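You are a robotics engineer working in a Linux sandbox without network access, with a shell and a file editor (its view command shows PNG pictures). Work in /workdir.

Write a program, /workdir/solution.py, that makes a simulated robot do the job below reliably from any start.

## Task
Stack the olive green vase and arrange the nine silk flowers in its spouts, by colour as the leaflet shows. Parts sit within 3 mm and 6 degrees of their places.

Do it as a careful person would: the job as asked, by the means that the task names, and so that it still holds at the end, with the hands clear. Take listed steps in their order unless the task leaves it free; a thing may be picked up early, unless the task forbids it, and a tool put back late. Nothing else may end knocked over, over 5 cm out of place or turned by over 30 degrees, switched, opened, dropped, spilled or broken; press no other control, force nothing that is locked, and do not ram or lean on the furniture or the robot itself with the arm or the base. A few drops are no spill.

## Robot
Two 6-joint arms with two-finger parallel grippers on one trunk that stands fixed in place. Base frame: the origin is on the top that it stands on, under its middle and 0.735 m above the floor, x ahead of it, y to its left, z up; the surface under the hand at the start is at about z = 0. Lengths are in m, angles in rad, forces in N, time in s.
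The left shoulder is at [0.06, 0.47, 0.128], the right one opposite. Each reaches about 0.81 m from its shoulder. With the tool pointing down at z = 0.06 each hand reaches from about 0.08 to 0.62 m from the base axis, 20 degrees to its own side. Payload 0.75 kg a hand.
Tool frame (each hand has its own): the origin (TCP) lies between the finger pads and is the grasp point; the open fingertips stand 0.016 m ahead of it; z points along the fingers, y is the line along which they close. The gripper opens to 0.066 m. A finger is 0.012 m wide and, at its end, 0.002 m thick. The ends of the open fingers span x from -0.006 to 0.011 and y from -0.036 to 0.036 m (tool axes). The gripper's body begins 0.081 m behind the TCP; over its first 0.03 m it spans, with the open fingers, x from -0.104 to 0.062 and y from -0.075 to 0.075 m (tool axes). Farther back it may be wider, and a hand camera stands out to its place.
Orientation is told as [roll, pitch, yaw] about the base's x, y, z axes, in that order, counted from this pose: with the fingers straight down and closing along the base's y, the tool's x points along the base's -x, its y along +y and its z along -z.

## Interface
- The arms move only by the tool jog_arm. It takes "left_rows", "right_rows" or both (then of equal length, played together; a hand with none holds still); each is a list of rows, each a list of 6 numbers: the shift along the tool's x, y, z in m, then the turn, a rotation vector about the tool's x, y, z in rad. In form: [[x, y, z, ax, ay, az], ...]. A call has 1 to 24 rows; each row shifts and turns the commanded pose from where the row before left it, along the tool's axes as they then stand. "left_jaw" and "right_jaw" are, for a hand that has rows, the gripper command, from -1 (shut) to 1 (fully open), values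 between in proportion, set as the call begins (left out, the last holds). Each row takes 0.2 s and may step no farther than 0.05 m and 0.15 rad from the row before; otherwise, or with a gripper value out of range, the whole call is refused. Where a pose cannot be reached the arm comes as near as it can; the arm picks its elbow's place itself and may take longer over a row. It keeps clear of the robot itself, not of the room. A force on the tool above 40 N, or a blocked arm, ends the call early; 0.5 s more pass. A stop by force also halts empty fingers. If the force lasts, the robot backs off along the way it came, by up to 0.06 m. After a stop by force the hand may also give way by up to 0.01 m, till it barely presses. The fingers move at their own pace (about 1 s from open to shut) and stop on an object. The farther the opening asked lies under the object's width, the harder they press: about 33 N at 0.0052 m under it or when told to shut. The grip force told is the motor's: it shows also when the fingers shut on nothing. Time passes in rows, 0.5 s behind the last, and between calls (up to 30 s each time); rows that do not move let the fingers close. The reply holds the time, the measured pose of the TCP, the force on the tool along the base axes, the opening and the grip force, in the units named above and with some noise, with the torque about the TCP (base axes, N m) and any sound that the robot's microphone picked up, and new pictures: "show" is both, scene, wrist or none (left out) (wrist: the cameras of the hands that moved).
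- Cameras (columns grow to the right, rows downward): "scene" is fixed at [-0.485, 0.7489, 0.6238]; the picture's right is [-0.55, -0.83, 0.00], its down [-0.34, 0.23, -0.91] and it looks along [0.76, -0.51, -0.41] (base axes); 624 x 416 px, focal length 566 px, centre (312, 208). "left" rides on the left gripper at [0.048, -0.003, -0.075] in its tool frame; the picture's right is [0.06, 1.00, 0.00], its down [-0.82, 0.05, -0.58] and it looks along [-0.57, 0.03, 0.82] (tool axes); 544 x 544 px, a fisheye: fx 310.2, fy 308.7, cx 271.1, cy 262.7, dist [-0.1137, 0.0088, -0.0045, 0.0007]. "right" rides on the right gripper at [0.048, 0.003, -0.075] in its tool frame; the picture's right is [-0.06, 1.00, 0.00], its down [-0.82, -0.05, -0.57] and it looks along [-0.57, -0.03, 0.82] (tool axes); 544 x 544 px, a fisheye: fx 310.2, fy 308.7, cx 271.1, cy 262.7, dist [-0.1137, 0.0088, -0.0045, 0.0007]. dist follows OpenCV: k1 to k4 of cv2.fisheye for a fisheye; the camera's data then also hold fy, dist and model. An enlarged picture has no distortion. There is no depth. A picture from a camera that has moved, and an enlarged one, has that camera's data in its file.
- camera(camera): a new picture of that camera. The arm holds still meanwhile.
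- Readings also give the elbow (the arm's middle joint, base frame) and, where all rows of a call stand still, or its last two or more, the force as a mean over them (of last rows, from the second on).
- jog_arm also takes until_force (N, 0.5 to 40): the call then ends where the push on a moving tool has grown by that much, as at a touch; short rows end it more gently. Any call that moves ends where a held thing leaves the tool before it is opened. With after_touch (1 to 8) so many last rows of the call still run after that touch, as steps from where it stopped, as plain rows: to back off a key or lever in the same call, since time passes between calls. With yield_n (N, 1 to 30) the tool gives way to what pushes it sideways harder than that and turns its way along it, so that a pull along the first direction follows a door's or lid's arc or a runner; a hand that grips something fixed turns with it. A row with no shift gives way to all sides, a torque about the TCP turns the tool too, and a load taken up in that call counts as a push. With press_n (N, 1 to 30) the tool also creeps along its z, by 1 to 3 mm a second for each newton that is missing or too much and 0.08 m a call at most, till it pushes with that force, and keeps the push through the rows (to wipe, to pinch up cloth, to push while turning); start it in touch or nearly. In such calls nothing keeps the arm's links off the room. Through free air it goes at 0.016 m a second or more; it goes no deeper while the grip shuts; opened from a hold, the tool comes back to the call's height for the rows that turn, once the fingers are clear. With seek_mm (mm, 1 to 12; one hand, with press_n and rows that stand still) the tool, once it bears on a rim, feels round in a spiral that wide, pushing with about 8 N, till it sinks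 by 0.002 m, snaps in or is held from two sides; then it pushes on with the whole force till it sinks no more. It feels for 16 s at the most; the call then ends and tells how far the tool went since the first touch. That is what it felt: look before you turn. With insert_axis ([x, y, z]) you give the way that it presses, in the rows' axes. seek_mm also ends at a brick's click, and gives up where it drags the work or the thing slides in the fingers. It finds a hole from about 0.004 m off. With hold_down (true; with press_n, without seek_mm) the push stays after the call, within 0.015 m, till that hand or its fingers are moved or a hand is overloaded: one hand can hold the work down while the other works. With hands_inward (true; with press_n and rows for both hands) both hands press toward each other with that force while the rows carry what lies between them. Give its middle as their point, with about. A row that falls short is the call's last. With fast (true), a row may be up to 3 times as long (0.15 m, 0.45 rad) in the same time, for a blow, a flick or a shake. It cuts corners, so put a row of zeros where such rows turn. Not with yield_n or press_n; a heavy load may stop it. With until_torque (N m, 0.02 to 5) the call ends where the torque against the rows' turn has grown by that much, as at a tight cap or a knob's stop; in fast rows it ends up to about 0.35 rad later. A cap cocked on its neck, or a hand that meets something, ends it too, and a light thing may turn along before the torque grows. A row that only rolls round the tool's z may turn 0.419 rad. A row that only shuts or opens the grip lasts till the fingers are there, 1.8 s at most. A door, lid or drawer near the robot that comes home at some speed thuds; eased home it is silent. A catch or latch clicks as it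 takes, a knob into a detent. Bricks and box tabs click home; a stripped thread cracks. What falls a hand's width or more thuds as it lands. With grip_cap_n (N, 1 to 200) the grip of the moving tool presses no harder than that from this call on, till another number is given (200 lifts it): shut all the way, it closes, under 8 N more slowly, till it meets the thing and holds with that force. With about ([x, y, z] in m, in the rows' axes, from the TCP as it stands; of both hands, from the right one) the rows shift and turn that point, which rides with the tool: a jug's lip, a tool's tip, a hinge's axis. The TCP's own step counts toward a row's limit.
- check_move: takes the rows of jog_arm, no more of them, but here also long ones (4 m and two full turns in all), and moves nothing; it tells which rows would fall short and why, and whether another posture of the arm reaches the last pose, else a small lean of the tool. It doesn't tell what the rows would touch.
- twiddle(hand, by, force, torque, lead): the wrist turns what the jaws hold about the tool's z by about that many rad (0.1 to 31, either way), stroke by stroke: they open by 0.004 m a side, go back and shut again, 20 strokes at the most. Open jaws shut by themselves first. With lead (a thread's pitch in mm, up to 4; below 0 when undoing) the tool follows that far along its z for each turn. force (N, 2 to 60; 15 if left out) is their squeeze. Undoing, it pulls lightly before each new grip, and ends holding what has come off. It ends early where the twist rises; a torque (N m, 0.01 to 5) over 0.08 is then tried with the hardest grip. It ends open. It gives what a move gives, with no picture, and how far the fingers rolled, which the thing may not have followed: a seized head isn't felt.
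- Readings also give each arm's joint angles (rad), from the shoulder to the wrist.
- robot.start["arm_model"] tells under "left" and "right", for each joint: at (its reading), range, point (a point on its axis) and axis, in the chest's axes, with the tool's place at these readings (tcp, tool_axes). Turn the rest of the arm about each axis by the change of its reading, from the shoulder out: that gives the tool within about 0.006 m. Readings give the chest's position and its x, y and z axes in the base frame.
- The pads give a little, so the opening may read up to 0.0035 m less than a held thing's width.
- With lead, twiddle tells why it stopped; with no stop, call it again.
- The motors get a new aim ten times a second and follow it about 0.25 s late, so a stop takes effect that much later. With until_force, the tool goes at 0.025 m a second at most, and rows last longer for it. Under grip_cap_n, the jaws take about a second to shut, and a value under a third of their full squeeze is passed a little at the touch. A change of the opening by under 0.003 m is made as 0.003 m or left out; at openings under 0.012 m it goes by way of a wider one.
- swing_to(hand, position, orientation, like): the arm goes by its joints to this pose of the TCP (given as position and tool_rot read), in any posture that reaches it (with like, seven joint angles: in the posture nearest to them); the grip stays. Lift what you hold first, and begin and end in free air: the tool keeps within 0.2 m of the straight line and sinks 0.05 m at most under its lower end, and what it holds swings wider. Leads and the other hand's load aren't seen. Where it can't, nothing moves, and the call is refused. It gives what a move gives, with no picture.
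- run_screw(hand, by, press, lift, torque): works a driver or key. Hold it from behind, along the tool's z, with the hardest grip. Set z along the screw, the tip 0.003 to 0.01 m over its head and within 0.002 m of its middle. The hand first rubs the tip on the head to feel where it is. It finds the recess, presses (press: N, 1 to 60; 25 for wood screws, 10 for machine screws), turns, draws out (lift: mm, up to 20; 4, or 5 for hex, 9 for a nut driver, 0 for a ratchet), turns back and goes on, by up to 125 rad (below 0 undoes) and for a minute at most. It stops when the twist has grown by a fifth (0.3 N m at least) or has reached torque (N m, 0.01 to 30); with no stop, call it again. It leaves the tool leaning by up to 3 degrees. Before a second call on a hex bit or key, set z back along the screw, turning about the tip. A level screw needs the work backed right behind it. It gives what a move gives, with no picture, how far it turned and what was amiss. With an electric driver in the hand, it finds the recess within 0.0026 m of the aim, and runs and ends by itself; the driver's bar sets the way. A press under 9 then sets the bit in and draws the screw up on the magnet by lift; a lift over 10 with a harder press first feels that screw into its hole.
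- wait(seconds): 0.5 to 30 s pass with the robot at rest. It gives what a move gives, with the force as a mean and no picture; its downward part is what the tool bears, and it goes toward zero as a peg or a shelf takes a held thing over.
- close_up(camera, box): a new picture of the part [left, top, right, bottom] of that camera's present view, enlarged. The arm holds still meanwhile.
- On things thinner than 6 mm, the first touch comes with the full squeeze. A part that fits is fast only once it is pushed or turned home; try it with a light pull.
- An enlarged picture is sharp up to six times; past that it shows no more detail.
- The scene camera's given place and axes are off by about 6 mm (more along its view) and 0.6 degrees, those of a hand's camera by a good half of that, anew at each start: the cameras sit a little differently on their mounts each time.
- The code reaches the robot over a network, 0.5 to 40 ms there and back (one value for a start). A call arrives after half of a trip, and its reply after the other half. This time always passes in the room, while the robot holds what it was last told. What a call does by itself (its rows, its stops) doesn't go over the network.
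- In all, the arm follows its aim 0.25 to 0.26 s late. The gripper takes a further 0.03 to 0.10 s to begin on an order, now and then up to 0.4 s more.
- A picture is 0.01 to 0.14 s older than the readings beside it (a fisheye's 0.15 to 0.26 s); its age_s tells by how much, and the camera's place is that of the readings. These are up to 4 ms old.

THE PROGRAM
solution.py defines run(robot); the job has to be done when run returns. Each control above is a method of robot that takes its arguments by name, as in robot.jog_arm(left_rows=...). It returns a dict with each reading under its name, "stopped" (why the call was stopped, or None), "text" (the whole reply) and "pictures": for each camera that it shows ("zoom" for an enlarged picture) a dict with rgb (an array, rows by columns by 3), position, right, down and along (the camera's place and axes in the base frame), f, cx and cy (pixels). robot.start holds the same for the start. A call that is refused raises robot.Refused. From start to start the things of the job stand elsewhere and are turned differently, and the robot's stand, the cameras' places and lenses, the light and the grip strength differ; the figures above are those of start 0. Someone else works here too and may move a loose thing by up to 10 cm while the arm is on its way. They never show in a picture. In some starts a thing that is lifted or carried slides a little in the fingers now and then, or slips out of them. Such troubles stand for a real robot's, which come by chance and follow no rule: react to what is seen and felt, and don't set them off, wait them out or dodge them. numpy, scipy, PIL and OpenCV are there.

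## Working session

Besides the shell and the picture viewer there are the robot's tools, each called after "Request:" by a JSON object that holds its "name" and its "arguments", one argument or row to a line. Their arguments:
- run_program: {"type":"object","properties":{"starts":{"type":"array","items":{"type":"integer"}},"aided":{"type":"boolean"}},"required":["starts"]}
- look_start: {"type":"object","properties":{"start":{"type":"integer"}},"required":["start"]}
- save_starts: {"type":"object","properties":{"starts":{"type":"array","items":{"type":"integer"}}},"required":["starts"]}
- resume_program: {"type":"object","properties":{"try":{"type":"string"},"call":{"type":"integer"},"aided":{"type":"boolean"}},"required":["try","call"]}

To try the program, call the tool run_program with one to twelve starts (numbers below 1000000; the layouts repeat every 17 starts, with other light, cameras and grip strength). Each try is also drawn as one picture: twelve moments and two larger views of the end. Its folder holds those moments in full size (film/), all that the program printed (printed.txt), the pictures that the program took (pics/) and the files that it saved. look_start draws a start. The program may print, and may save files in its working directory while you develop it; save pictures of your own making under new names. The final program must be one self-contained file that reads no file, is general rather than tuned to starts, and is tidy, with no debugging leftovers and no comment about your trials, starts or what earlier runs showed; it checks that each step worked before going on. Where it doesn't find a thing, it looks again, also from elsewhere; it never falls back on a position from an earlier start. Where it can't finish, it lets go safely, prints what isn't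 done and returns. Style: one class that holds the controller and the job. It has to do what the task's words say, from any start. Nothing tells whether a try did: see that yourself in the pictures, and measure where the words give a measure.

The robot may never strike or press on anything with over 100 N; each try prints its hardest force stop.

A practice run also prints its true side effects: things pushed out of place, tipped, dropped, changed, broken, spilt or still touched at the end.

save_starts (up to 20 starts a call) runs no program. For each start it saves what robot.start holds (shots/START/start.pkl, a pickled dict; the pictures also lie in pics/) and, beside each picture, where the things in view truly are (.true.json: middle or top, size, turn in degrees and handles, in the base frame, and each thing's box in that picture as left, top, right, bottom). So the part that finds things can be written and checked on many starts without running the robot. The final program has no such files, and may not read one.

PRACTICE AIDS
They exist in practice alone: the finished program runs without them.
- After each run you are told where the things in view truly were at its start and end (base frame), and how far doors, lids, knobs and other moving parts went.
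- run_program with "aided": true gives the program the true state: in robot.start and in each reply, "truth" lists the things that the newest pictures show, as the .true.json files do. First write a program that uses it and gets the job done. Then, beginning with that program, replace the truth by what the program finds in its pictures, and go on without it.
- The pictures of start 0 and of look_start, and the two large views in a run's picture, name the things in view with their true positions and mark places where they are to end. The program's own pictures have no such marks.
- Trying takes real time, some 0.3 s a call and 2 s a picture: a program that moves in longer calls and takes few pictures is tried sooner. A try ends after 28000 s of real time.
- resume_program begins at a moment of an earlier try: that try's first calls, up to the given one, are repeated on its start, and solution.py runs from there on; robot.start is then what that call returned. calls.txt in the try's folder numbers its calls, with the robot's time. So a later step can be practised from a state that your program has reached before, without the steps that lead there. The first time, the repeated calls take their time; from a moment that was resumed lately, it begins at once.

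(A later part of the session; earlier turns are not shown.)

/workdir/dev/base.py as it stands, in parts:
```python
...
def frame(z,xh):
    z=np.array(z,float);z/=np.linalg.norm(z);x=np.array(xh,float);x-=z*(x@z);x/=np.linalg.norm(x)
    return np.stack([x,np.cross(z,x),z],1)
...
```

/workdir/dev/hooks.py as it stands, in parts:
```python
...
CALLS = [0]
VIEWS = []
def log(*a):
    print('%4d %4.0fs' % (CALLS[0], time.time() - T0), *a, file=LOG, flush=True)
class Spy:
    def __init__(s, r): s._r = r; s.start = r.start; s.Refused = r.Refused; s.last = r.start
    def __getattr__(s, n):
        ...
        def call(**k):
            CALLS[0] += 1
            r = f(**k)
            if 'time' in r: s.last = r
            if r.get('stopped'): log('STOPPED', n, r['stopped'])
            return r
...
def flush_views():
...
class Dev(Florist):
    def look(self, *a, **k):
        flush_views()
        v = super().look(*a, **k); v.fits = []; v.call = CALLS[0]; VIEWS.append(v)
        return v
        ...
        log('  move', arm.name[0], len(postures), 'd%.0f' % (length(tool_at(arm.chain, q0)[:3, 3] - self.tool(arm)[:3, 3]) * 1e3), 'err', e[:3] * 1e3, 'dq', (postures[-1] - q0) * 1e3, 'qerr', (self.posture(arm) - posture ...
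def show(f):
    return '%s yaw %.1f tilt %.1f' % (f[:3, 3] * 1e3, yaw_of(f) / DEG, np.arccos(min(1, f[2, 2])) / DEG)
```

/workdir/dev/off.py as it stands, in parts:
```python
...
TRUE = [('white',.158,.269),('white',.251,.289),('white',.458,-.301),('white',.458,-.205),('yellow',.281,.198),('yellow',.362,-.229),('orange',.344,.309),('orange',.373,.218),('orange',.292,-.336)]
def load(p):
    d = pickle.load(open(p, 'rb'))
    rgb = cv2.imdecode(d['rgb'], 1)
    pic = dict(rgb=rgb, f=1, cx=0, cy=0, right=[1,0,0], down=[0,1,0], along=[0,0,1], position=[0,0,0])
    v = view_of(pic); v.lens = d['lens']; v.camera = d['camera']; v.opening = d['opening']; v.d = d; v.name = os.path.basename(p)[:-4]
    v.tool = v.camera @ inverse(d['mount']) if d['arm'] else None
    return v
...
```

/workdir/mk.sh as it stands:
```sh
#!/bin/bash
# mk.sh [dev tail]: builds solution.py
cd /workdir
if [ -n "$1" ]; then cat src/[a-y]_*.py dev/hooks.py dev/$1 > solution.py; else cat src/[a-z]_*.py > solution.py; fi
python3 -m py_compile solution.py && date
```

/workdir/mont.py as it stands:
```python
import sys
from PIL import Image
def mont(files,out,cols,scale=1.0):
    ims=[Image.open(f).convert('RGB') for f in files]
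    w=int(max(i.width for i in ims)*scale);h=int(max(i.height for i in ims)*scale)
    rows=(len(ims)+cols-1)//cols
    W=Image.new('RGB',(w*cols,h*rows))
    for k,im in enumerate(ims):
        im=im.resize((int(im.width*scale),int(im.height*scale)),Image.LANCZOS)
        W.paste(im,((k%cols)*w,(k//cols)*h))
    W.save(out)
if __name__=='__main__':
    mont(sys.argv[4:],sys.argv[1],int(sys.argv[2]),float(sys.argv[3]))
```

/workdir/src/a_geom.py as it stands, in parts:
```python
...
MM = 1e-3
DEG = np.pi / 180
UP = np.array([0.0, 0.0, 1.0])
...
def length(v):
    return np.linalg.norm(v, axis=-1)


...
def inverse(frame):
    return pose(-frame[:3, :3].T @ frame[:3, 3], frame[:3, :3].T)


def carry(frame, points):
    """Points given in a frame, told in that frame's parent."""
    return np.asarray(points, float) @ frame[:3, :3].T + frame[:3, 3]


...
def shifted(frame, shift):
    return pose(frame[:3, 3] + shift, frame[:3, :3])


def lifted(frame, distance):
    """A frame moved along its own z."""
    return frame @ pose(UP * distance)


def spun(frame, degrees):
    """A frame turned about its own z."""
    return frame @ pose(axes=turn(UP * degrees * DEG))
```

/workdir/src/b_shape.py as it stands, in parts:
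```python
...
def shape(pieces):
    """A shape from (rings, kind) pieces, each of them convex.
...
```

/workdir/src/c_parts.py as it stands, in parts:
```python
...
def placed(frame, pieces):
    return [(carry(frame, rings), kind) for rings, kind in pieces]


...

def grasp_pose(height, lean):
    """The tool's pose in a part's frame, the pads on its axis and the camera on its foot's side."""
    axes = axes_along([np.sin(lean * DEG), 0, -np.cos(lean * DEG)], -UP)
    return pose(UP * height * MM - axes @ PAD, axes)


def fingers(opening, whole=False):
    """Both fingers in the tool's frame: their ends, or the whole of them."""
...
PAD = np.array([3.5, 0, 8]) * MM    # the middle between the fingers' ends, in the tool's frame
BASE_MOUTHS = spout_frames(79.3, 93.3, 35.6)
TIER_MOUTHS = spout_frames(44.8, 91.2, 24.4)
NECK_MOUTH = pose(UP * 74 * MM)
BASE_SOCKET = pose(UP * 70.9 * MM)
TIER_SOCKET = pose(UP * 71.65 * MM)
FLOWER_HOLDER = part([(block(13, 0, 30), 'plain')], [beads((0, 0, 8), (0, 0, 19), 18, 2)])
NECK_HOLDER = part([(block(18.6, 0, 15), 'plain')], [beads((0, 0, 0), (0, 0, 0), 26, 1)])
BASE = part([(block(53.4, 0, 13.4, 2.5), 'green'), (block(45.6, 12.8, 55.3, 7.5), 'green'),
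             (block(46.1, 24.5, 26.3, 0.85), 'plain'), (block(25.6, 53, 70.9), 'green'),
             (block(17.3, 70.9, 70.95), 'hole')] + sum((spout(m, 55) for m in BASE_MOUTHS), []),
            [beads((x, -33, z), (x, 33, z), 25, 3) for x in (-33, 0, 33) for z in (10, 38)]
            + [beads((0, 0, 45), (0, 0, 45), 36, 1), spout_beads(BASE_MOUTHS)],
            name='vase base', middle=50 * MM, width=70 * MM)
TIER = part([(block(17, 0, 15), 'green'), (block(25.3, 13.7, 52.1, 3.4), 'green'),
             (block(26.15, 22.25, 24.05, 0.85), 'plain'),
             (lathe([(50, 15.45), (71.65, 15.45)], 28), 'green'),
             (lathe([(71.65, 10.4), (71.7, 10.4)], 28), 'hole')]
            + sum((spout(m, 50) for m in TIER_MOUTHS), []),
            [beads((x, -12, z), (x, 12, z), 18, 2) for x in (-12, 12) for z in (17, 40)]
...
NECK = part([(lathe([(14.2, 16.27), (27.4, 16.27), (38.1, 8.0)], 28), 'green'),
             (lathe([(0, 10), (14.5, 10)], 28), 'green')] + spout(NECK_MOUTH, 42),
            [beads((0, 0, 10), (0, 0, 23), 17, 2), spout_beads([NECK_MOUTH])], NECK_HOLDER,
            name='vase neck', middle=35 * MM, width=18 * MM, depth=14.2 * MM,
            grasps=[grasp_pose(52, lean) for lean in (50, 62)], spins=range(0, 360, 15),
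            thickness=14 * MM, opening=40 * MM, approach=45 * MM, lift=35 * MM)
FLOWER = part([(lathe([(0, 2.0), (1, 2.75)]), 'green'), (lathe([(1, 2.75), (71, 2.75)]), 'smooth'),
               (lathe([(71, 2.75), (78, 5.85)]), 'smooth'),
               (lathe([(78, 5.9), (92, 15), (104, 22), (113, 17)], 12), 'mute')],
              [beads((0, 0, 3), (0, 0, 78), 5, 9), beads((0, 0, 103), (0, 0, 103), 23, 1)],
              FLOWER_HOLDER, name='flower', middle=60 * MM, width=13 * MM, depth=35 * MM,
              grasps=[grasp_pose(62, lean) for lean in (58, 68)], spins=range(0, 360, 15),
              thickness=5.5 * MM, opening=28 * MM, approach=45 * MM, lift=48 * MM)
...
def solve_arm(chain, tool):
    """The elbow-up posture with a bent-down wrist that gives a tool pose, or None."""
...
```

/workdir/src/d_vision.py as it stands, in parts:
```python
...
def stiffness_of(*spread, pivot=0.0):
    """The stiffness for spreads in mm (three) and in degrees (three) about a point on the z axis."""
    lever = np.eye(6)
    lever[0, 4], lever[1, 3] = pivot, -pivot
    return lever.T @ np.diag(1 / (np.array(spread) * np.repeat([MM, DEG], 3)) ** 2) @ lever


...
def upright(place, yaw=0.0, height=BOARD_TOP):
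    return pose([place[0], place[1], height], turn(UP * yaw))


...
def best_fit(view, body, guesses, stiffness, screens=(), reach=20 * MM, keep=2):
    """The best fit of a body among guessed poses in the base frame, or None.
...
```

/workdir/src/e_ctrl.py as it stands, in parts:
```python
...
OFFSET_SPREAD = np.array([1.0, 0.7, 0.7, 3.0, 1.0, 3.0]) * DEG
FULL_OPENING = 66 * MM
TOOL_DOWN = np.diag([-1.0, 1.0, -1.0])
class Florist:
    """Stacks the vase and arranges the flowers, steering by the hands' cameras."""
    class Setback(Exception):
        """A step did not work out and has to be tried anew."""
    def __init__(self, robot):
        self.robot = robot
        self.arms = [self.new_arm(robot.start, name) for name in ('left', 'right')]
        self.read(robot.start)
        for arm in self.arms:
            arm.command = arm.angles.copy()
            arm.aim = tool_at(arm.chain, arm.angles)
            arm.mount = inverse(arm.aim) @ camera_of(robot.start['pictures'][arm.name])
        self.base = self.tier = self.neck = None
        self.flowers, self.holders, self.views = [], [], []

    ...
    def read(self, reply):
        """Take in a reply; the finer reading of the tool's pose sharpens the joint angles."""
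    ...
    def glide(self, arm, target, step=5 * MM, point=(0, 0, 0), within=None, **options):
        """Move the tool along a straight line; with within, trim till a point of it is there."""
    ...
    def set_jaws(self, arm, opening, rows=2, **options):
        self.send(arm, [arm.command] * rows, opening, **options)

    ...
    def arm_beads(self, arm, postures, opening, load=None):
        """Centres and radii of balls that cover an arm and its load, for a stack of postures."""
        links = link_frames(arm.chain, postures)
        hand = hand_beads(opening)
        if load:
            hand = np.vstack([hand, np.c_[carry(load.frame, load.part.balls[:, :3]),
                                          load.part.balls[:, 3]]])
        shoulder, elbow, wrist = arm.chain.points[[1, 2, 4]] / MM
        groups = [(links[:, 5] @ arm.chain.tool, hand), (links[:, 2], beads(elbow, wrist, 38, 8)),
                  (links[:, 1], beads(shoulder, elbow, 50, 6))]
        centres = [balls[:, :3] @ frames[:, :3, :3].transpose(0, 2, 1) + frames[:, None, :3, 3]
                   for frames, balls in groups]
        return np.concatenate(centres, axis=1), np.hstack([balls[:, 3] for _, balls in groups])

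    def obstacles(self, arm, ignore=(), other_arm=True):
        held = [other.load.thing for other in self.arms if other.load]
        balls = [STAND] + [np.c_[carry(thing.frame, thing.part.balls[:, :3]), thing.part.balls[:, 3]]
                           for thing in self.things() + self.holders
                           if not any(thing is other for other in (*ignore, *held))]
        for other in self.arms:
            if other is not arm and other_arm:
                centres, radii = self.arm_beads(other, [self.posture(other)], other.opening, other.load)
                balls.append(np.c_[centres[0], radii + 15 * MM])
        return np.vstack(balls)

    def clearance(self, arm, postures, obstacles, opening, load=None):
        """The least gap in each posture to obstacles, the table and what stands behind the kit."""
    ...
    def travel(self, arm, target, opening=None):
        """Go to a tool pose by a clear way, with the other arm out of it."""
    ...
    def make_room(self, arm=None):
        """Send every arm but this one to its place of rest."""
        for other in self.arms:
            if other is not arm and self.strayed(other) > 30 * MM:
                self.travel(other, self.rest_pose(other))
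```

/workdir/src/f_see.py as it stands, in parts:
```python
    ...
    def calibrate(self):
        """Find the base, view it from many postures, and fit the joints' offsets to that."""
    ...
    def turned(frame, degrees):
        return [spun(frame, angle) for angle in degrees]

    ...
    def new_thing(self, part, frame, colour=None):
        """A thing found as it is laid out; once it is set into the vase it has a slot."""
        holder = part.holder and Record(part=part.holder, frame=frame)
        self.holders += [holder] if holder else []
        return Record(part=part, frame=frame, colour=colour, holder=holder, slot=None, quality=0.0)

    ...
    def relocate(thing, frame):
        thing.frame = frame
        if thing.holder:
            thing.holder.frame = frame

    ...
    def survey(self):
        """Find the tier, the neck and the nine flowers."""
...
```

```bash
cd /workdir && cat > src/g_plan.py <<'EOF'

    # ------------------------------------------------------------ planning

    def make_slots(self):
        """The places to fill, in the base's frame and in the leaflet's steps.

        The base's marigolds go by the diagonals as seen from the robot: yellow far left and
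        near right, orange far right and near left.
        """
        tier = lifted(BASE_SOCKET, -TIER.depth)
        neck = lifted(tier @ TIER_SOCKET, -NECK.depth)
        places = [(2, BASE_SOCKET, TIER, None), (3, tier @ TIER_SOCKET, NECK, None),
                  (4, neck @ NECK_MOUTH, FLOWER, 'orange')]
        places += [(5, tier @ mouth, FLOWER, 'white') for mouth in TIER_MOUTHS]
        for mouth in BASE_MOUTHS:
            ahead, left, _ = self.base.frame[:3, :3] @ mouth[:3, 3]
            places.append((6, mouth, FLOWER, 'yellow' if ahead * left > 0 else 'orange'))
        return [Record(step=step, seat=lifted(mouth, -part.depth), part=part, colour=colour,
                       thing=None) for step, mouth, part, colour in places]

    def settle(self, frame):
        """Take the base to stand at a pose, and with it all that sits in it."""
        self.base.frame = frame
        for slot in self.slots:
            if slot.thing:
                slot.thing.frame = frame @ slot.seat

    def worth(self, arm, tools, obstacles, opening):
        """How good a row of tool poses is, by the room around the arm and the ease of its joints."""
        postures = [solve_arm(arm.chain, tool) for tool in tools]
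        if any(posture is None for posture in postures) or np.ptp(postures, axis=0).max() > 1:
            return -np.inf
        ease = self.ease(arm, postures)
        gap = self.clearance(arm, postures, obstacles, opening).min() if ease > 0 else 0
        if gap < 2 * MM:
            return -np.inf
        twist = np.abs(np.array(postures)[:, [3, 5]]).max(0).sum()
        return np.log(min(gap, 22 * MM) / (22 * MM)) + min(ease, 0.4) * 2.5 - 0.12 * twist

    def spins(self, arm, part, frame, grasp, obstacles):
        """The turns about a part's axis at which it can be taken from a pose or set there.

        Gives (worth, degrees) pairs, the best first.
        """
        within = carry(inverse(frame), obstacles[:, :3])
        obstacles = obstacles[(length(within[:, :2]) > 8 * MM) | (within[:, 2] > 60 * MM)]
        options = []
        for spin in part.spins:
            tool = spun(frame, spin) @ grasp
            tools = [tool, lifted(tool, -part.approach),
                     shifted(tool, frame[:3, 2] * (part.lift + 15 * MM))]
            options.append((self.worth(arm, tools, obstacles, part.opening), spin))
        return sorted((option for option in options if option[0] > -np.inf), reverse=True)

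    def spins_to_take(self, arm, thing, grasp):
        return self.spins(arm, thing.part, thing.frame, grasp, self.obstacles(arm, [thing], False))

    def spins_to_set(self, arm, slot, grasp, ahead=False):
        """Turns for a slot; looking ahead, all other slots up to its step count as filled."""
        balls = [balls_at(self.base.frame @ other.seat, other.part) for other in self.slots
                 if ahead and other is not slot and other.step <= slot.step and not other.thing]
        obstacles = np.vstack([self.obstacles(arm, [slot.thing], False)] + balls)
        return self.spins(arm, slot.part, self.base.frame @ slot.seat, grasp, obstacles)

    def choose(self, step):
        """The next slot of a step, with the thing, the arm and the grasp for it, or None.

        Things are shared out among all open slots of their kind, and the hardest goes first.
        """
        choices = []
        for part, colour in {slot.colour: (slot.part, slot.colour) for slot in self.slots
                             if slot.step == step and not slot.thing}.values():
            slots = [slot for slot in self.slots
                     if not slot.thing and slot.part is part and slot.colour == colour]
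            things = [thing for thing in self.things()
                      if not thing.slot and thing.part is part and thing.colour == colour]
            ways = [(arm, grasp) for arm in self.arms for grasp in part.grasps]
            takes = [[max(self.spins_to_take(arm, thing, grasp), default=[-99])[0]
                      for arm, grasp in ways] for thing in things]
            sets = [[max(self.spins_to_set(arm, slot, grasp, ahead=True), default=[-99])[0]
                     for arm, grasp in ways] for slot in slots]
            worths = np.array(sets)[:, None] + np.reshape(takes, (-1, len(ways)))
            for i, j in zip(*linear_sum_assignment(-worths.max(2))):
                if slots[i].step == step and worths[i, j].max() > -50:
                    choices.append((worths[i, j].max(), slots[i], things[j],
                                    *ways[worths[i, j].argmax()]))
        return min(choices, key=lambda choice: choice[0])[1:] if choices else None
EOF
python3 - <<'EOF'
s=open('/workdir/src/c_parts.py').read()
s=s.replace('''def grasp_pose(''','''def balls_at(frame, kind):
    return np.c_[carry(frame, kind.balls[:, :3]), kind.balls[:, 3]]


def grasp_pose(''')
s=s.replace("for lean in (58, 68)], spins=range(0, 360, 15)","for lean in (58, 70)], spins=range(0, 360, 10)")
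open('/workdir/src/c_parts.py','w').write(s)
s=open('/workdir/src/e_ctrl.py').read()
s=s.replace('''            hand = np.vstack([hand, np.c_[carry(load.frame, load.part.balls[:, :3]),
                                          load.part.balls[:, 3]]])
''','''            hand = np.vstack([hand, balls_at(load.frame, load.part)])
''')
s=s.replace('''[np.c_[carry(thing.frame, thing.part.balls[:, :3]), thing.part.balls[:, 3]]
                           for thing in self.things() + self.holders
''','''[balls_at(thing.frame, thing.part) for thing in self.things() + self.holders
''')
s=s.replace("self.flowers, self.holders, self.views = [], [], []","self.flowers, self.holders, self.slots = [], [], []")
open('/workdir/src/e_ctrl.py','w').write(s)
EOF
cat > /tmp/a.py <<'EOF'
exec(open('/workdir/dev/off.py').read())
import time
start=pickle.load(open('/workdir/shots/0/start.pkl','rb'))
f=Florist(Record(start=start))
Y=12*DEG
f.base=f.new_thing(BASE,upright((.252,-.028),Y)); f.tier=f.new_thing(TIER,upright((.186,.137),Y)); f.neck=f.new_thing(NECK,upright((.254,-.206),Y))
f.flowers=[f.new_thing(FLOWER,upright((x,y),Y),c) for c,x,y in TRUE]
f.slots=f.make_slots()
for step in range(2,7):
    while any(not s.thing and s.step==step for s in f.slots):
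        t=time.time()
        slot,thing,arm,grasp=f.choose(step)
        a=f.spins_to_take(arm,thing,grasp)[0]; b=f.spins_to_set(arm,slot,grasp)[0]
        seat=f.base.frame@slot.seat
        def info(fr,sp,ig):
            tool=spun(fr,sp)@grasp; q=solve_arm(arm.chain,tool)
            ob=f.obstacles(arm,ig,False); w=carry(inverse(fr),ob[:,:3]); ob=ob[(length(w[:,:2])>8*MM)|(w[:,2]>.06)]
            return 'z%s q%s gap%.0f'%((tool[:3,2]*10).round().astype(int),(q/DEG).round().astype(int),1e3*f.clearance(arm,[q,solve_arm(arm.chain,lifted(tool,-thing.part.approach))],ob,thing.part.opening).min())
        print(slot.step,slot.colour,(seat[:2,3]*1e3).round(),'<-',(thing.frame[:2,3]*1e3).round(),arm.name,'a%.0f'%(np.arccos(-grasp[2,2])/DEG),'%.1fs'%(time.time()-t),'take %.2f'%a[0],info(thing.frame,a[1],[thing]),' set %.2f'%b[0],info(seat,b[1],[]))
        slot.thing=thing; thing.slot=slot; f.settle(f.base.frame)
EOF
python3 /tmp/a.py
```

```text
2 None [252. -28.] <- [186. 137.] left a10 0.0s take 0.97 z[  0  -2 -10] q[ 68   1 119   2  50 -11] gap28  set 0.98 z[  0  -2 -10] q[ 68  30  64   2  76 -10] gap48
3 None [252. -28.] <- [ 254. -206.] right a50 0.2s take 0.60 z[ 8  0 -6] q[ 82   3 135 -64  58 129] gap23  set 0.29 z[-2  7 -6] q[ 52   5 106  54  46 -81] gap14
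4 orange [252. -28.] <- [373. 218.] left a58 0.6s take -1.20 z[ 1  8 -5] q[ 56  41  74 -37 110 140] gap9  set 0.72 z[-1 -8 -5] q[ 56   8  97  58  41 -76] gap57
5 white [277. -45.] <- [ 458. -205.] right a58 0.7s take 0.09 z[ 3 -8 -5] q[ 52  47  63 -49 102 124] gap30  set 0.61 z[ 0  9 -4] q[ 43   2 121  95  42 -92] gap25
5 white [269.  -3.] <- [251. 289.] left a58 0.6s take 0.35 z[ 0 -8 -5] q[   2   -8  154   74   62 -141] gap25  set 0.55 z[-4 -9 -1] q[  41   20  105   93   72 -121] gap36
5 white [227. -11.] <- [158. 269.] left a58 0.4s take 0.58 z[-5 -7 -5] q[  17   -3  148   55   75 -146] gap26  set 0.51 z[ 9 -4 -1] q[ 96  17 110 -95  71 131] gap22
5 white [235. -53.] <- [ 458. -301.] right a58 0.2s take 0.61 z[-2  8 -5] q[   0   28   99   57   80 -127] gap36  set 0.54 z[ 9  1 -3] q[ 95  12 110 -75  79 143] gap26
6 yellow [284.  21.] <- [281. 198.] left a58 0.7s take 0.60 z[ 7  4 -5] q[ 79  19 115 -53  81 137] gap49  set -1.30 z[ 6 -5 -6] q[ 70   5 119 -75  26 137] gap7
6 yellow [220. -77.] <- [ 362. -229.] right a58 0.6s take 0.58 z[ 8 -3 -5] q[ 65  13 125 -72  63 131] gap25  set -0.45 z[-5  7 -4] q[  40    9  123   72   71 -168] gap23
6 orange [203.   4.] <- [344. 309.] left a58 0.4s take 0.59 z[ 6  6 -5] q[ 61  12 127 -59  74 138] gap28  set 0.25 z[ 5 -8  0] q[  90   16  138 -146   68  149] gap35
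6 orange [301. -60.] <- [ 292. -336.] right a58 0.2s take 0.60 z[-4  7 -5] q[  -2   13  125   45   86 -146] gap50  set 0.57 z[ 1  9 -3] q[ 38  10 125 108  45 -97] gap28
```

```bash
cd /workdir && cat > src/h_job.py <<'EOF'

    # ------------------------------------------------------------ taking a thing

    def locate(self, arm, thing, slack):
        """Look at a thing where it is laid out and put its pose right; slack is in mm."""
        body = thing.part.standing
        view = self.look(arm, carry(thing.frame, body.points[body.points[:, 2] < 0.1]),
                         margin=12 + 5 * slack)
        turns = (0, -8, 8) if slack > 3 else (0,)
        fit = best_fit(view, body, self.turned(thing.frame, turns),
                       stiffness_of(slack, slack, slack, 1, 1, 5, pivot=thing.part.middle),
                       self.screens(view, [thing]), reach=3 * slack * MM)
        if not fit or fit.match < 0.6:
            raise self.Setback(f'the {thing.part.name} is not where it was')
        self.relocate(thing, fit.place)

    def take(self, arm, thing, grasp):
        """Grasp a thing and lift it clear of its holder."""
        part = thing.part
        spin = self.spins_to_take(arm, thing, grasp)[0][1]

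        def aim():
            return spun(thing.frame, spin) @ grasp

        self.make_room(arm)
        self.travel(arm, lifted(aim(), -part.approach), part.opening)
        self.locate(arm, thing, 6)
        self.glide(arm, lifted(aim(), -part.approach + 10 * MM), point=PAD)
        self.locate(arm, thing, 2)
        for _ in range(3):
            self.glide(arm, aim(), point=PAD, within=0.7 * MM)
            self.locate(arm, thing, 1.5)
            if length(carry(self.tool(arm), PAD) - carry(aim(), PAD)) < 1.3 * MM:
                break
        held = inverse(self.tool(arm)) @ spun(thing.frame, spin)
        self.set_jaws(arm, 0.0, rows=6, grip_cap_n=GRIP)
        arm.load = Record(thing=thing, part=part, frame=held, pivot=carry(grasp, PAD)[2])
        self.glide(arm, shifted(self.tool(arm), thing.frame[:3, 2] * part.lift))
        self.fit_load(self.look(arm, self.load_points(arm)), 2)

    # ------------------------------------------------------------ setting it in

    def load_points(self, arm):
        points = arm.load.part.shape.points
        return carry(self.tool(arm) @ arm.load.frame, points[points[:, 2] < 0.095])

    def fit_load(self, view, slack):
        """Put right how the load sits between the fingers."""
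        load, tool = view.arm.load, view.camera @ inverse(view.arm.mount)
        fit = best_fit(view, load.part.shape, [tool @ load.frame],
                       stiffness_of(slack / 2, slack / 2, slack, slack / 2, slack, slack,
                                    pivot=load.pivot),
                       self.screens(view, [load.thing]), reach=2 * slack * MM)
        if not fit or fit.match < 0.55:
            raise self.Setback(f'the {load.part.name} is not in the hand as it was')
        load.frame = inverse(tool) @ fit.place

    def fit_vase(self, view, slot, slack):
        """Put right where the vase stands, as this view shows it."""
        stacked = [other for other in self.slots if other.thing and other.part is not FLOWER]
        body = shape(BASE.pieces + sum((placed(other.seat, other.part.pieces) for other in stacked), []))
        screens = self.screens(view, [self.base] + [other.thing for other in stacked])
        fit = best_fit(view, body, [self.base.frame],
                       stiffness_of(slack, slack, slack, slack / 3, slack / 3, slack / 2,
                                    pivot=slot.seat[2, 3] + slot.part.depth),
                       screens, reach=3 * slack * MM)
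        if not fit or fit.match < 0.55:
            raise self.Setback('the vase is not where it was')
        self.settle(fit.place)

    def sight(self, arm, slot, slack, around, with_load=True):
        """Look at the load and its slot; gives the load's pose in the frame of its seat."""
        mouth = carry(self.base.frame @ slot.seat, UP * slot.part.depth)
        corners = mouth + around * np.vstack([np.eye(3), -np.eye(3)])
        view = self.look(arm, np.vstack([corners, self.load_points(arm)]))
        self.fit_vase(view, slot, slack)
        if with_load:
            self.fit_load(view, 1)
        return inverse(self.base.frame @ slot.seat) @ self.tool(arm) @ arm.load.frame

    def set_in(self, arm, slot, grasp):
        part, load = slot.part, arm.load
        spin = self.spins_to_set(arm, slot, grasp)[0][1]

        def aim(height):
            return spun(lifted(self.base.frame @ slot.seat, height), spin) @ inverse(load.frame)

        self.travel(arm, aim(part.depth + 28 * MM))
        self.sight(arm, slot, 6, 70 * MM)
        for _ in range(5):
            self.glide(arm, aim(part.depth + 5 * MM), point=load.frame[:3, 3], within=0.5 * MM)
            if length(self.sight(arm, slot, 2, 40 * MM)[:2, 3]) < 0.8 * MM:
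                break
        return aim
EOF
sed -i 's/^FULL_OPENING = 66 \* MM/FULL_OPENING = 66 * MM\nGRIP = 20/' src/e_ctrl.py
python3 - <<'EOF'
s=open('/workdir/dev/hooks.py').read()
s=s.replace('''def show(f):''','''    def sight(self, *a, **k):
        r = super().sight(*a, **k); log('  SIGHT', show(r), 'load', show(a[0].load.frame), 'lean %.1f' % (np.arccos(-a[0].load.frame[2, 2]) / DEG), last_matches(), truth(self)); return r
    def locate(self, arm, thing, *a):
        try: super().locate(arm, thing, *a)
        finally: log('  LOCATE', show(thing.frame), last_matches())
    def fit_load(self, view, *a):
        try: super().fit_load(view, *a)
        finally:
            L = view.arm.load; p = carry(L.frame, UP * L.pivot)
            log('  LOAD pad', (p - PAD) * 1e3, 'lean %.1f side %.1f' % (np.arccos(-L.frame[2, 2]) / DEG, L.frame[1, 2] / DEG), last_matches(1))
    def checkpoint(self):
        p = Pk(open('ck%d.pkl' % CALLS[0], 'wb')); p.dump({k: v for k, v in self.__dict__.items() if k != 'robot'}); log('CHECKPOINT')
PARTS = dict(BASE=BASE, TIER=TIER, NECK=NECK, FLOWER=FLOWER, FH=FLOWER_HOLDER, NH=NECK_HOLDER)
class Pk(pickle.Pickler):
    def persistent_id(s, o): return next((k for k, v in PARTS.items() if v is o), None)
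class Up(pickle.Unpickler):
    def persistent_load(s, k): return PARTS[k]
def resume(robot, run, call):
    f = Dev.__new__(Dev); f.robot = Spy(robot); f.__dict__.update(Up(open('/workdir/runs/%s/ck%d.pkl' % (run, call), 'rb')).load()); CALLS[0] = call
    return f
def last_matches(n=3):
    return ' '.join('%.2f/%d' % f[3:5] for f in VIEWS[-1].fits[-n:]) if VIEWS else ''
TRUTH0 = {}
def truth(f):
    t = f.robot.truth
    if not t: return ''
    t = t['things'] if isinstance(t, dict) else t
    return ' | '.join('%s %s y%.0f t%s' % (x['name'][-5:], (np.array(x['centre']) * 1e3).round().astype(int).tolist(), x['yaw'], x.get('tilt')) for x in t
                      if x['name'] not in ('leaflet', 'flower kit board') and np.hypot(x['centre'][0] - .252, x['centre'][1] + .028) < 0.15)
def show(f):''')
s=s.replace("s.last = r.start","s.last = r.start; s.truth = None").replace("if 'time' in r: s.last = r","if 'time' in r: s.last = r\n            if r.get('truth'): s.truth = r['truth']")
s=s.replace("return '%s yaw %.1f tilt %.1f' % (f[:3, 3] * 1e3,","return '%s yaw %.1f tilt %.1f' % ((f[:3, 3] * 1e3).round(1),")
open('/workdir/dev/hooks.py','w').write(s)
EOF
cat > dev/t2.py <<'EOF'
def run(robot):
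    f = Dev(Spy(robot))
    try:
        f.calibrate()
        for a in f.arms: log('CAL', a.name, a.offset / DEG, a.mount[:3, 3] * 1e3, round(a.mount_match, 2))
        f.survey()
        for t in f.things(): log('THING', t.part.name, t.colour, show(t.frame))
        f.slots = f.make_slots()
        f.checkpoint()
        slot, thing, arm, grasp = f.choose(6)
        f.take(arm, thing, grasp)
        f.checkpoint()
        aim = f.set_in(arm, slot, grasp)
        f.checkpoint()
        for h in (25, 15, 5):
            f.glide(arm, aim(h * MM), point=arm.load.frame[:3, 3], within=0.7 * MM)
            f.sight(arm, slot, 1.5, 40 * MM, False)
        f.checkpoint()
        f.set_jaws(arm, 28 * MM, rows=4)
        f.glide(arm, lifted(f.tool(arm), -45 * MM))
        arm.load = None
        f.look(arm); log(truth(f))
    finally:
        flush_views()
EOF
./mk.sh t2.py
```

```text
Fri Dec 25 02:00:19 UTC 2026
```

Request:
{"name": "run_program", "arguments": {
  "starts": [3],
  "aided": true
}}

```text
start 3: the program ran to its end; ended at 204 s after 125 calls; force stops 0; side effects: none; picture: runs/010_start3/film.png
truly, at the start (base frame, m): vase tier middle [0.186, 0.137, 0.057], turned -78.0 degrees; vase neck middle [0.254, -0.206, 0.047], turned -78.0 degrees; silk marigold middle [0.344, 0.309, 0.067], turned -78.0 degrees; silk marigold middle [0.362, -0.229, 0.067], turned -78.0 degrees; silk marigold middle [0.292, -0.336, 0.067], turned -78.0 degrees; silk marigold middle [0.281, 0.198, 0.067], turned -78.0 degrees; silk daisy middle [0.458, -0.301, 0.067], turned -78.0 degrees; silk daisy middle [0.158, 0.269, 0.067], turned -78.0 degrees; silk daisy middle [0.251, 0.289, 0.067], turned -78.0 degrees; silk daisy middle [0.458, -0.205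, 0.067], turned -78.0 degrees; silk marigold middle [0.373, 0.218, 0.067], turned -78.0 degrees; spouted vase middle [0.252, -0.028, 0.059], turned -78.0 degrees; flower kit board middle [0.335, -0.01, 0.02], turned -78.0 degrees; leaflet middle [0.566, 0.431, 0.133], turned -84.0 degrees
truly, at the end (base frame, m): vase tier middle [0.186, 0.137, 0.057], turned -78.0 degrees; vase neck middle [0.254, -0.206, 0.047], turned -78.0 degrees; silk marigold middle [0.344, 0.309, 0.067], turned -78.0 degrees; silk marigold middle [0.301, 0.053, 0.12], turned 16.0 degrees; silk marigold middle [0.292, -0.336, 0.067], turned -78.0 degrees; silk marigold middle [0.281, 0.198, 0.067], turned -78.0 degrees; silk daisy middle [0.458, -0.301, 0.067], turned -78.0 degrees; silk daisy middle [0.158, 0.269, 0.067], turned -78.0 degrees; silk daisy middle [0.251, 0.289, 0.067], turned -78.0 degrees; silk daisy middle [0.458, -0.205, 0.067], turned -78.0 degrees; silk marigold middle [0.373, 0.218, 0.067], turned -78.0 degrees; spouted vase middle [0.25, -0.028, 0.059], turned -77.0 degrees; flower kit board middle [0.335, -0.01, 0.02], turned -78.0 degrees; colour fan deck middle [0.25, -0.625, 0.009], turned -4.0 degrees
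```

```bash
cd /workdir && sed -n '/THING/,$p' runs/010_start3/log.txt | grep -v THING | cut -c1-260; ls runs/010_start3/v/*.jpg | tail -16 | tr '\n' ' '
```

```text
  54   84s CHECKPOINT
  56   89s   move l 34 d527 err [4.1 5.  2.7] dq [  317.1  1356.2  -879.6  -545.6 -1261.9   853.7] qerr [ -5.5   6.6  -0.4 -11.3   4.8   1.3] F [-2.3, 8.1, 2.0] o28.0
  57   90s   LOCATE [ 347.3 -232.9    4.9] yaw 12.0 tilt 0.8 0.96/187 0.96/186
  58   91s   move l 4 d17 err [4.1 4.5 3.6] dq [ 21.3  57.3 -81.1 -70.2  26.8 110.6] qerr [-4.9 10.7 -7.2 -2.6  8.1 -4. ] F [-2.0, 9.7, 3.1] o28.0
  59   92s   LOCATE [ 347.1 -232.6    4.7] yaw 11.9 tilt 0.8 0.95/240
  60   93s   move l 7 d33 err [1.4 2.8 1.8] dq [  -6.6  168.4 -279.8  150.6   81.3 -157.6] qerr [ -1.7  10.7 -17.6  -4.3  16.7  -2.5] F [-4.6, 13.6, 0.4] o28.0
  61   94s   move l 1 d5 err [ 1.1 -1.8  1.4] dq [ 3.9 -5.4  4.   0.   0.   0. ] qerr [  0.4   7.2  -9.   16.   -0.6 -16.4] F [0.4, 1.3, -0.6] o28.0
  62   94s   move l 1 d2 err [0.7 0.5 1.7] dq [-2.2 -7.5  8.6  0.   0.   0. ] qerr [-1.2  7.3 -8.6  2.1 -0.7 -2.4] F [0.6, -4.8, -0.3] o28.0
  63   95s   move l 1 d0 err [1.  0.2 1.7] dq [ 0.9 -7.5  9.1  0.   0.   0. ] qerr [ 0.5  7.6 -7.6 -9.7 -0.3  8.4] F [4.0, -10.6, 0.0] o28.0
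  64   95s   move l 1 d3 err [3.7 0.3 2.5] dq [ 0.6 -7.6  8.5  0.   0.   0. ] qerr [-0.5  7.9 -3.1  0.2 -0.5 -0.7] F [3.2, -11.8, -0.3] o28.0
  65   96s   LOCATE [ 347.  -231.9    4.3] yaw 12.3 tilt 0.8 0.92/252
  66   96s   move l 1 d7 err [9.8 0.1 4.2] dq [  1.  -13.9  18.6 -18.6 -11.1  31.9] qerr [ -0.9  13.9  -5.5  24.4  12.2 -31.2] F [3.5, -14.6, -1.8] o28.0
  67   97s   move l 1 d6 err [4.1 0.8 3.1] dq [ -0.4 -10.7  -5.6   0.    0.    0. ] qerr [  0.6   6.7   6.6 -29.  -13.1  30.9] F [1.2, -3.6, -2.6] o28.0
  68   98s   move l 1 d4 err [8.  0.8 2.6] dq [  1.2 -10.3   5.7   0.    0.    0. ] qerr [-0.4  3.6 11.6  1.   0.8  4. ] F [4.8, -15.0, -3.4] o28.0
  69   98s   move l 1 d10 err [-1.1 -0.1 -0.2] dq [  0.3  -3.6 -12.    0.    0.    0. ] qerr [-0.3  1.3 -5.6  6.3  2.9 -8.9] F [-0.3, 2.2, -3.0] o28.0
  70   99s   move l 1 d6 err [5.  0.4 0.7] dq [-0.  -0.1  2.3  0.   0.   0. ] qerr [  0.4  -5.5  23.7 -14.3 -11.   16.8] F [5.2, -15.0, -2.0] o28.0
  71  100s   LOCATE [ 346.9 -231.9    5. ] yaw 12.3 tilt 0.8 0.94/250
  72  100s   move l 2 d8 err [-2.1 -0.3 -0.2] dq [ -0.    2.3 -17.8   7.7   6.1  -8.5] qerr [-0.2  2.  -8.3  4.8  1.5 -8.8] F [0.4, -2.1, 1.7] o28.0
  73  101s   move l 1 d3 err [1.3 0.3 0.2] dq [-0.1 -1.6  6.8  0.   0.   0. ] qerr [ 0.8  1.7 -2.4 -2.9  7.6  5.7] F [5.2, -14.7, -0.4] o28.0
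  74  102s   move l 1 d3 err [-1.5 -0.6  1.3] dq [ 0.3  0.7 -3.8  0.   0.   0. ] qerr [ -0.6  11.1 -22.3  12.6   6.  -14.6] F [-3.1, 14.3, 1.2] o28.0
  75  102s   move l 1 d7 err [ 5.1 -0.9  2.4] dq [-0.2 -9.4 16.6  0.   0.   0. ] qerr [  1.9   2.   16.5 -22.7 -18.2  23.5] F [4.4, -14.6, -2.5] o28.0
  76  103s   move l 1 d1 err [ 4.3 -0.5  1.5] dq [-1.4 -7.5  0.2  0.   0.   0. ] qerr [  0.2   4.4   0.2  12.2   4.2 -13. ] F [0.5, -1.2, -4.1] o28.0
  77  104s   LOCATE [ 346.8 -232.     5. ] yaw 12.3 tilt 0.9 0.94/249
  79  108s   move l 10 d44 err [ 3.7 -0.1  2.5] dq [  -1.   -39.8  -82.7   89.2  112.9 -101.3] qerr [ 0.9  9.9 -8.2 -2.9  5.9  4.5] F [-0.5, 0.8, -4.2] o4.9
  80  109s   LOAD pad [-3.6  0.2 -1.3] lean 57.9 side 0.1 0.89/139
  80  109s CHECKPOINT
  82  116s   move l 30 d315 err [ 0.2 -2.2 -3.1] dq [ -64.1 -611.7  618.2  -47.  1054.  1607.3] qerr [ 2.1 -3.7 -4.1 -2.8 -7.7  3.3] F [3.9, -10.1, 2.1] o4.9
  83  117s   LOAD pad [-3.6  0.1 -1.3] lean 57.8 side 0.0 0.84/93
  83  117s   SIGHT [-2.7 -0.2 64.5] yaw -10.6 tilt 1.5 load [52.3  0.  39.8] yaw 179.7 tilt 122.2 lean 57.8 0.81/101 0.84/93 igold [321, 79, 177] y19 t36 |  vase [252, -28, 59] y-78 t0
  84  119s   move l 5 d24 err [-0.   0.6 -1.3] dq [ 12.3  47.5  -7.4  19.3 -16.   12.4] qerr [ 1.1 -6.8  6.6  1.  -5.8  7.2] F [-3.2, 7.0, -1.5] o4.9
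  85  119s   move l 1 d1 err [-0.8 -0.2 -0.4] dq [-1.3  2.5  0.4  0.   0.   0. ] qerr [-2.  -2.1  0.4  1.8 -1.1 -1.1] F [-3.5, 7.5, -2.1] o4.9
  86  120s   move l 1 d1 err [ 0.2 -0.5 -0.9] dq [1.1 1.6 0.2 0.  0.  0. ] qerr [ 0.8 -0.5 -1.8 -0.8 -0.8 -0.2] F [-1.9, 2.6, -0.7] o4.9
  87  121s   move l 1 d2 err [1.5 0.2 0.9] dq [-0.5  0.   2.7  0.   0.   0. ] qerr [ 1.8  1.2  2.7  1.  -3.8  3.2] F [-1.2, 1.8, 0.4] o4.9
  88  122s   move l 1 d3 err [ 0.3  0.3 -1.4] dq [-2.2 -3.9  1.5  0.   0.   0. ] qerr [ 2.  -1.6 -1.5  0.1  2.   0.8] F [3.8, -8.9, 1.3] o4.9
  89  123s   LOAD pad [-3.7  0.1 -1.2] lean 57.7 side -0.0 0.89/115
  89  123s   SIGHT [-0.8  0.  41.2] yaw -10.2 tilt 0.4 load [52.2  0.1 39.9] yaw 179.7 tilt 122.3 lean 57.7 0.65/71 0.89/115 igold [315, 68, 157] y19 t37 |  vase [252, -28, 59] y-78 t0
  90  124s   move l 1 d3 err [-0.8 -0.3  1.9] dq [ 0.4  7.2 -6.7 -1.1  6.1 -2.3] qerr [-1.  -0.2  6.5 -5.7 -5.8  2.1] F [-3.5, 7.9, -2.6] o4.9
  91  125s   move l 1 d6 err [ 0.  -0.  -3.5] dq [ 4.  -3.4  0.1  0.   0.   0. ] qerr [ 3.5 -3.5 -4.9 -1.6  4.3 -1.4] F [0.4, 0.0, -4.4] o4.9
  92  126s   move l 1 d5 err [-0.5  1.2  1.9] dq [-2.7  6.2  0.7  0.   0.   0. ] qerr [-2.   0.3  5.1  2.   1.2 -3. ] F [1.2, -0.7, 1.5] o4.9
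  93  127s   move l 1 d4 err [ 0.5 -0.4 -1.3] dq [ 0.9  0.7 -7.1  0.   0.   0. ] qerr [ 1.8  1.1 -5.2 -0.7  3.1 -0.3] F [-3.6, 8.5, -3.3] o4.9
  94  128s   move l 1 d4 err [1.2 1.2 1.9] dq [-1.4  0.8  2.2  0.   0.   0. ] qerr [ 1.7 -0.3  8.4  0.1 -4.8  1.8] F [0.5, -1.8, 2.9] o4.9
  95  130s   LOAD pad [-3.7  0.1 -1.3] lean 57.6 side -0.0 0.86/114
  95  130s   SIGHT [ 1.4  1.  38.2] yaw -10.3 tilt 0.7 load [52.1  0.1 40. ] yaw 179.7 tilt 122.4 lean 57.6 0.66/74 0.86/114 igold [314, 68, 153] y19 t36 |  vase [252, -28, 59] y-78 t0
  96  131s   move l 1 d5 err [-0.2  1.2 -3.5] dq [-4.3 -3.4 -3.3  6.7  0.1  5. ] qerr [ 2.8 -8.5  2.1  1.9  1.3  0.8] F [1.6, -4.7, -1.1] o4.9
  97  132s   move l 1 d4 err [ 0.5 -0.1 -0.3] dq [-3.6  8.9 -3.2  0.   0.   0. ] qerr [ 0.4 -0.9  0.6  1.4 -2.4  1.9] F [-3.2, 7.2, -1.7] o4.9
  98  132s   move l 1 d2 err [-0.9 -0.7 -0.4] dq [-1.1 -0.7  1.9  0.   0.   0. ] qerr [-2.3 -0.1 -2.7  1.1  0.7  0.2] F [1.3, -4.3, -1.5] o4.9
  99  133s   move l 1 d0 err [-0.9 -0.6 -0.7] dq [1.8 0.4 2.  0.  0.  0. ] qerr [-1.6 -1.2 -1.8  0.   0.2 -0. ] F [3.9, -6.5, -0.3] o4.9
 100  134s   move l 1 d2 err [0.2 0.1 1.3] dq [1.6 1.3 1.6 0.  0.  0. ] qerr [-0.4  4.3 -2.  -0.5  3.2  0.2] F [-2.2, 4.7, -0.1] o4.9
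 101  136s   LOAD pad [-3.7  0.  -1.2] lean 57.5 side -0.0 0.89/114
 101  136s   SIGHT [ 1.   0.3 38.9] yaw -9.5 tilt 0.1 load [52.1  0.1 40.1] yaw 179.7 tilt 122.5 lean 57.5 0.64/74 0.89/114 igold [314, 68, 154] y20 t37 |  vase [252, -28, 59] y-78 t0
 102  137s   move l 1 d2 err [ 0.1 -0.5 -0.8] dq [ 1.8 -4.9  3.8 -4.5 -5.4 -1.4] qerr [ 0.9 -0.7 -1.2 -1.2 -1.4  1.3] F [4.3, -10.6, 1.5] o4.9
 103  137s   move l 1 d1 err [ 0.3  0.  -0. ] dq [-0.1 -0.4  3.1  0.   0.   0. ] qerr [ 0.4 -0.7  1.4  0.6 -2.1 -0.4] F [5.2, -10.4, 0.8] o4.9
 104  139s   LOAD pad [-3.7  0.1 -1.2] lean 57.4 side -0.0 0.90/115
 104  139s   SIGHT [-0.3 -0.3 39.8] yaw -10.2 tilt 0.1 load [52.1  0.1 40.2] yaw 179.7 tilt 122.6 lean 57.4 0.66/70 0.90/115 igold [315, 68, 155] y19 t37 |  vase [252, -28, 59] y-78 t0
 104  139s CHECKPOINT
 105  141s   move l 3 d13 err [-3.1 -0.6  1.1] dq [ 13.8  23.8   1.7   3.5 -16.4  25.1] qerr [-6.1 -0.1  0.2 -1.9  2.9 -1.6] F [0.3, 1.3, 1.7] o4.9
 106  142s   move l 1 d3 err [-0.7 -2.   3. ] dq [ 7.2  1.8 -2.8  0.   0.   0. ] qerr [-5.6  5.1 -0.9  0.3 -6.4 -0. ] F [0.1, 4.3, 1.2] o4.9
 107  144s   move l 1 d1 err [-0.3 -0.8  2.1] dq [ 5.3 -8.8  6.8  0.   0.   0. ] qerr [-2.3  7.  -4.7 -2.   3.1  0.5] F [7.4, -8.3, -0.7] o4.9
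 108  145s   move l 1 d1 err [-0.2  0.2  1.8] dq [ 3.3 -5.2  2.   0.   0.   0. ] qerr [-1.6  2.8  1.   0.2  0.6  3.8] F [6.4, -5.2, -1.8] o4.9
 109  146s   move l 1 d1 err [0.1 0.1 0.8] dq [ 1.8 -2.9 -0.9  0.   0.   0. ] qerr [-0.1  1.5  0.7 -0.9  0.3 -0.6] F [2.7, 3.2, -5.6] o4.9
 110  148s   SIGHT [ 1.  -0.2 24.4] yaw -10.4 tilt 0.1 load [52.1  0.1 40.2] yaw 179.7 tilt 122.6 lean 57.4 0.91/211 igold [310, 61, 142] y20 t36 |  vase [252, -28, 60] y-78 t0
 111  149s   move l 2 d5 err [-4.7  0.3 -0.8] dq [  9.4  21.7 -12.3   4.1   0.6  14.5] qerr [ -5.7 -11.7  11.4  -3.4  -3.6  -1.9] F [-1.3, 10.4, -1.6] o4.9
 112  150s   move l 1 d2 err [-3.2 -0.1  0.3] dq [ 7.3  9.8 -7.7  0.   0.   0. ] qerr [-6.2 -4.5  3.8  0.7  0.1  1.6] F [0.4, 10.4, -3.0] o4.9
 113  151s   move l 1 d1 err [-1.9 -0.   0.7] dq [ 5.9  4.3 -3.8  0.   0.   0. ] qerr [-3.3 -1.2  2.1 -1.3  1.1  0.5] F [-1.1, 14.2, -2.4] o4.9
 114  152s   move l 1 d2 err [-0.7 -1.2  1.8] dq [ 4.   1.8 -2.9  0.   0.   0. ] qerr [-3.8  4.2 -2.6 -0.2 -1.  -1.1] F [0.4, 13.4, -3.4] o4.9
 115  154s   move l 1 d4 err [1.  1.7 0.6] dq [ 3.8 -4.7  3.4  0.   0.   0. ] qerr [ 2.  -0.5  4.3  2.2  1.4  1.4] F [6.3, -8.6, -2.2] o4.9
 116  155s   SIGHT [ 0.2  0.3 14.6] yaw -10.8 tilt 0.6 load [52.1  0.1 40.2] yaw 179.7 tilt 122.6 lean 57.4 0.88/187 igold [304, 56, 134] y20 t36 |  vase [250, -28, 60] y-77 t0
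 117  156s   move l 2 d8 err [-1.3 -1.3 -0.4] dq [ 8.  19.6 -6.8  4.8 -4.6 28.3] qerr [-0.1  1.  -3.2 -7.9  1.2 -2.1] F [-0.7, 13.4, -2.3] o4.9
 118  158s   move l 1 d2 err [-0.1 -0.7  1.2] dq [3.9 0.  2.7 0.  0.  0. ] qerr [-2.4  2.9 -1.9  1.5 -0.6  6.8] F [4.8, 3.6, 1.3] o4.9
 119  159s   move l 1 d3 err [1.5 1.1 0.4] dq [ 2.  -4.   3.6  0.   0.   0. ] qerr [ 3.4 -0.7  5.  -0.6 -3.1  1.8] F [6.4, -6.1, -1.1] o4.9
 120  160s   move l 1 d4 err [ 1.5 -0.9 -2.8] dq [-3.2 -1.3 -1.6  0.   0.   0. ] qerr [ 0.6 -0.4 -9.1  7.9  0.8 -1.1] F [0.2, 3.6, -7.2] o4.9
 121  161s   move l 1 d5 err [ 1.3 -0.4  1.7] dq [-4.4  0.7  7.4  0.   0.   0. ] qerr [-0.9  4.7 -1.8  3.1 -2.2 -1.7] F [-0.7, 2.9, 0.3] o4.9
 122  163s   SIGHT [0.3 0.1 4. ] yaw -9.5 tilt 0.1 load [52.1  0.1 40.2] yaw 179.7 tilt 122.6 lean 57.4 0.86/178 igold [301, 51, 125] y22 t36 |  vase [250, -28, 59] y-77 t0
 122  163s CHECKPOINT
 124  165s   move l 9 d49 err [ 7.4  3.  -3.6] dq [  32.2    9.9 -156.     1.1  147.9  -22.3] qerr [ 14.5   5.1 -11.8   8.6   7.8   6.3] F [-2.2, 9.9, -3.2] o28.0
 125  167s igold [301, 53, 120] y16 t40 |  vase [250, -28, 59] y-77 t0
runs/010_start3/v/0054.jpg runs/010_start3/v/0057.jpg runs/010_start3/v/0059.jpg runs/010_start3/v/0065.jpg runs/010_start3/v/0071.jpg runs/010_start3/v/0077.jpg runs/010_start3/v/0080.jpg runs/010_start3/v/0083.jpg runs/010_start3/v/0089.jpg runs/010_start3/v/0095.jpg runs/010_start3/v/0101.jpg runs/010_start3/v/0104.jpg runs/010_start3/v/0110.jpg runs/010_start3/v/0116.jpg runs/010_start3/v/0122.jpg runs/010_start3/v/0125.jpg 
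```

```bash
cd /workdir/runs/010_start3/v && python3 ../../../mont.py /tmp/m.png 3 0.85 0057.jpg 0077.jpg 0080.jpg 0083.jpg 0104.jpg 0122.jpg
```

```text
(no output)
```

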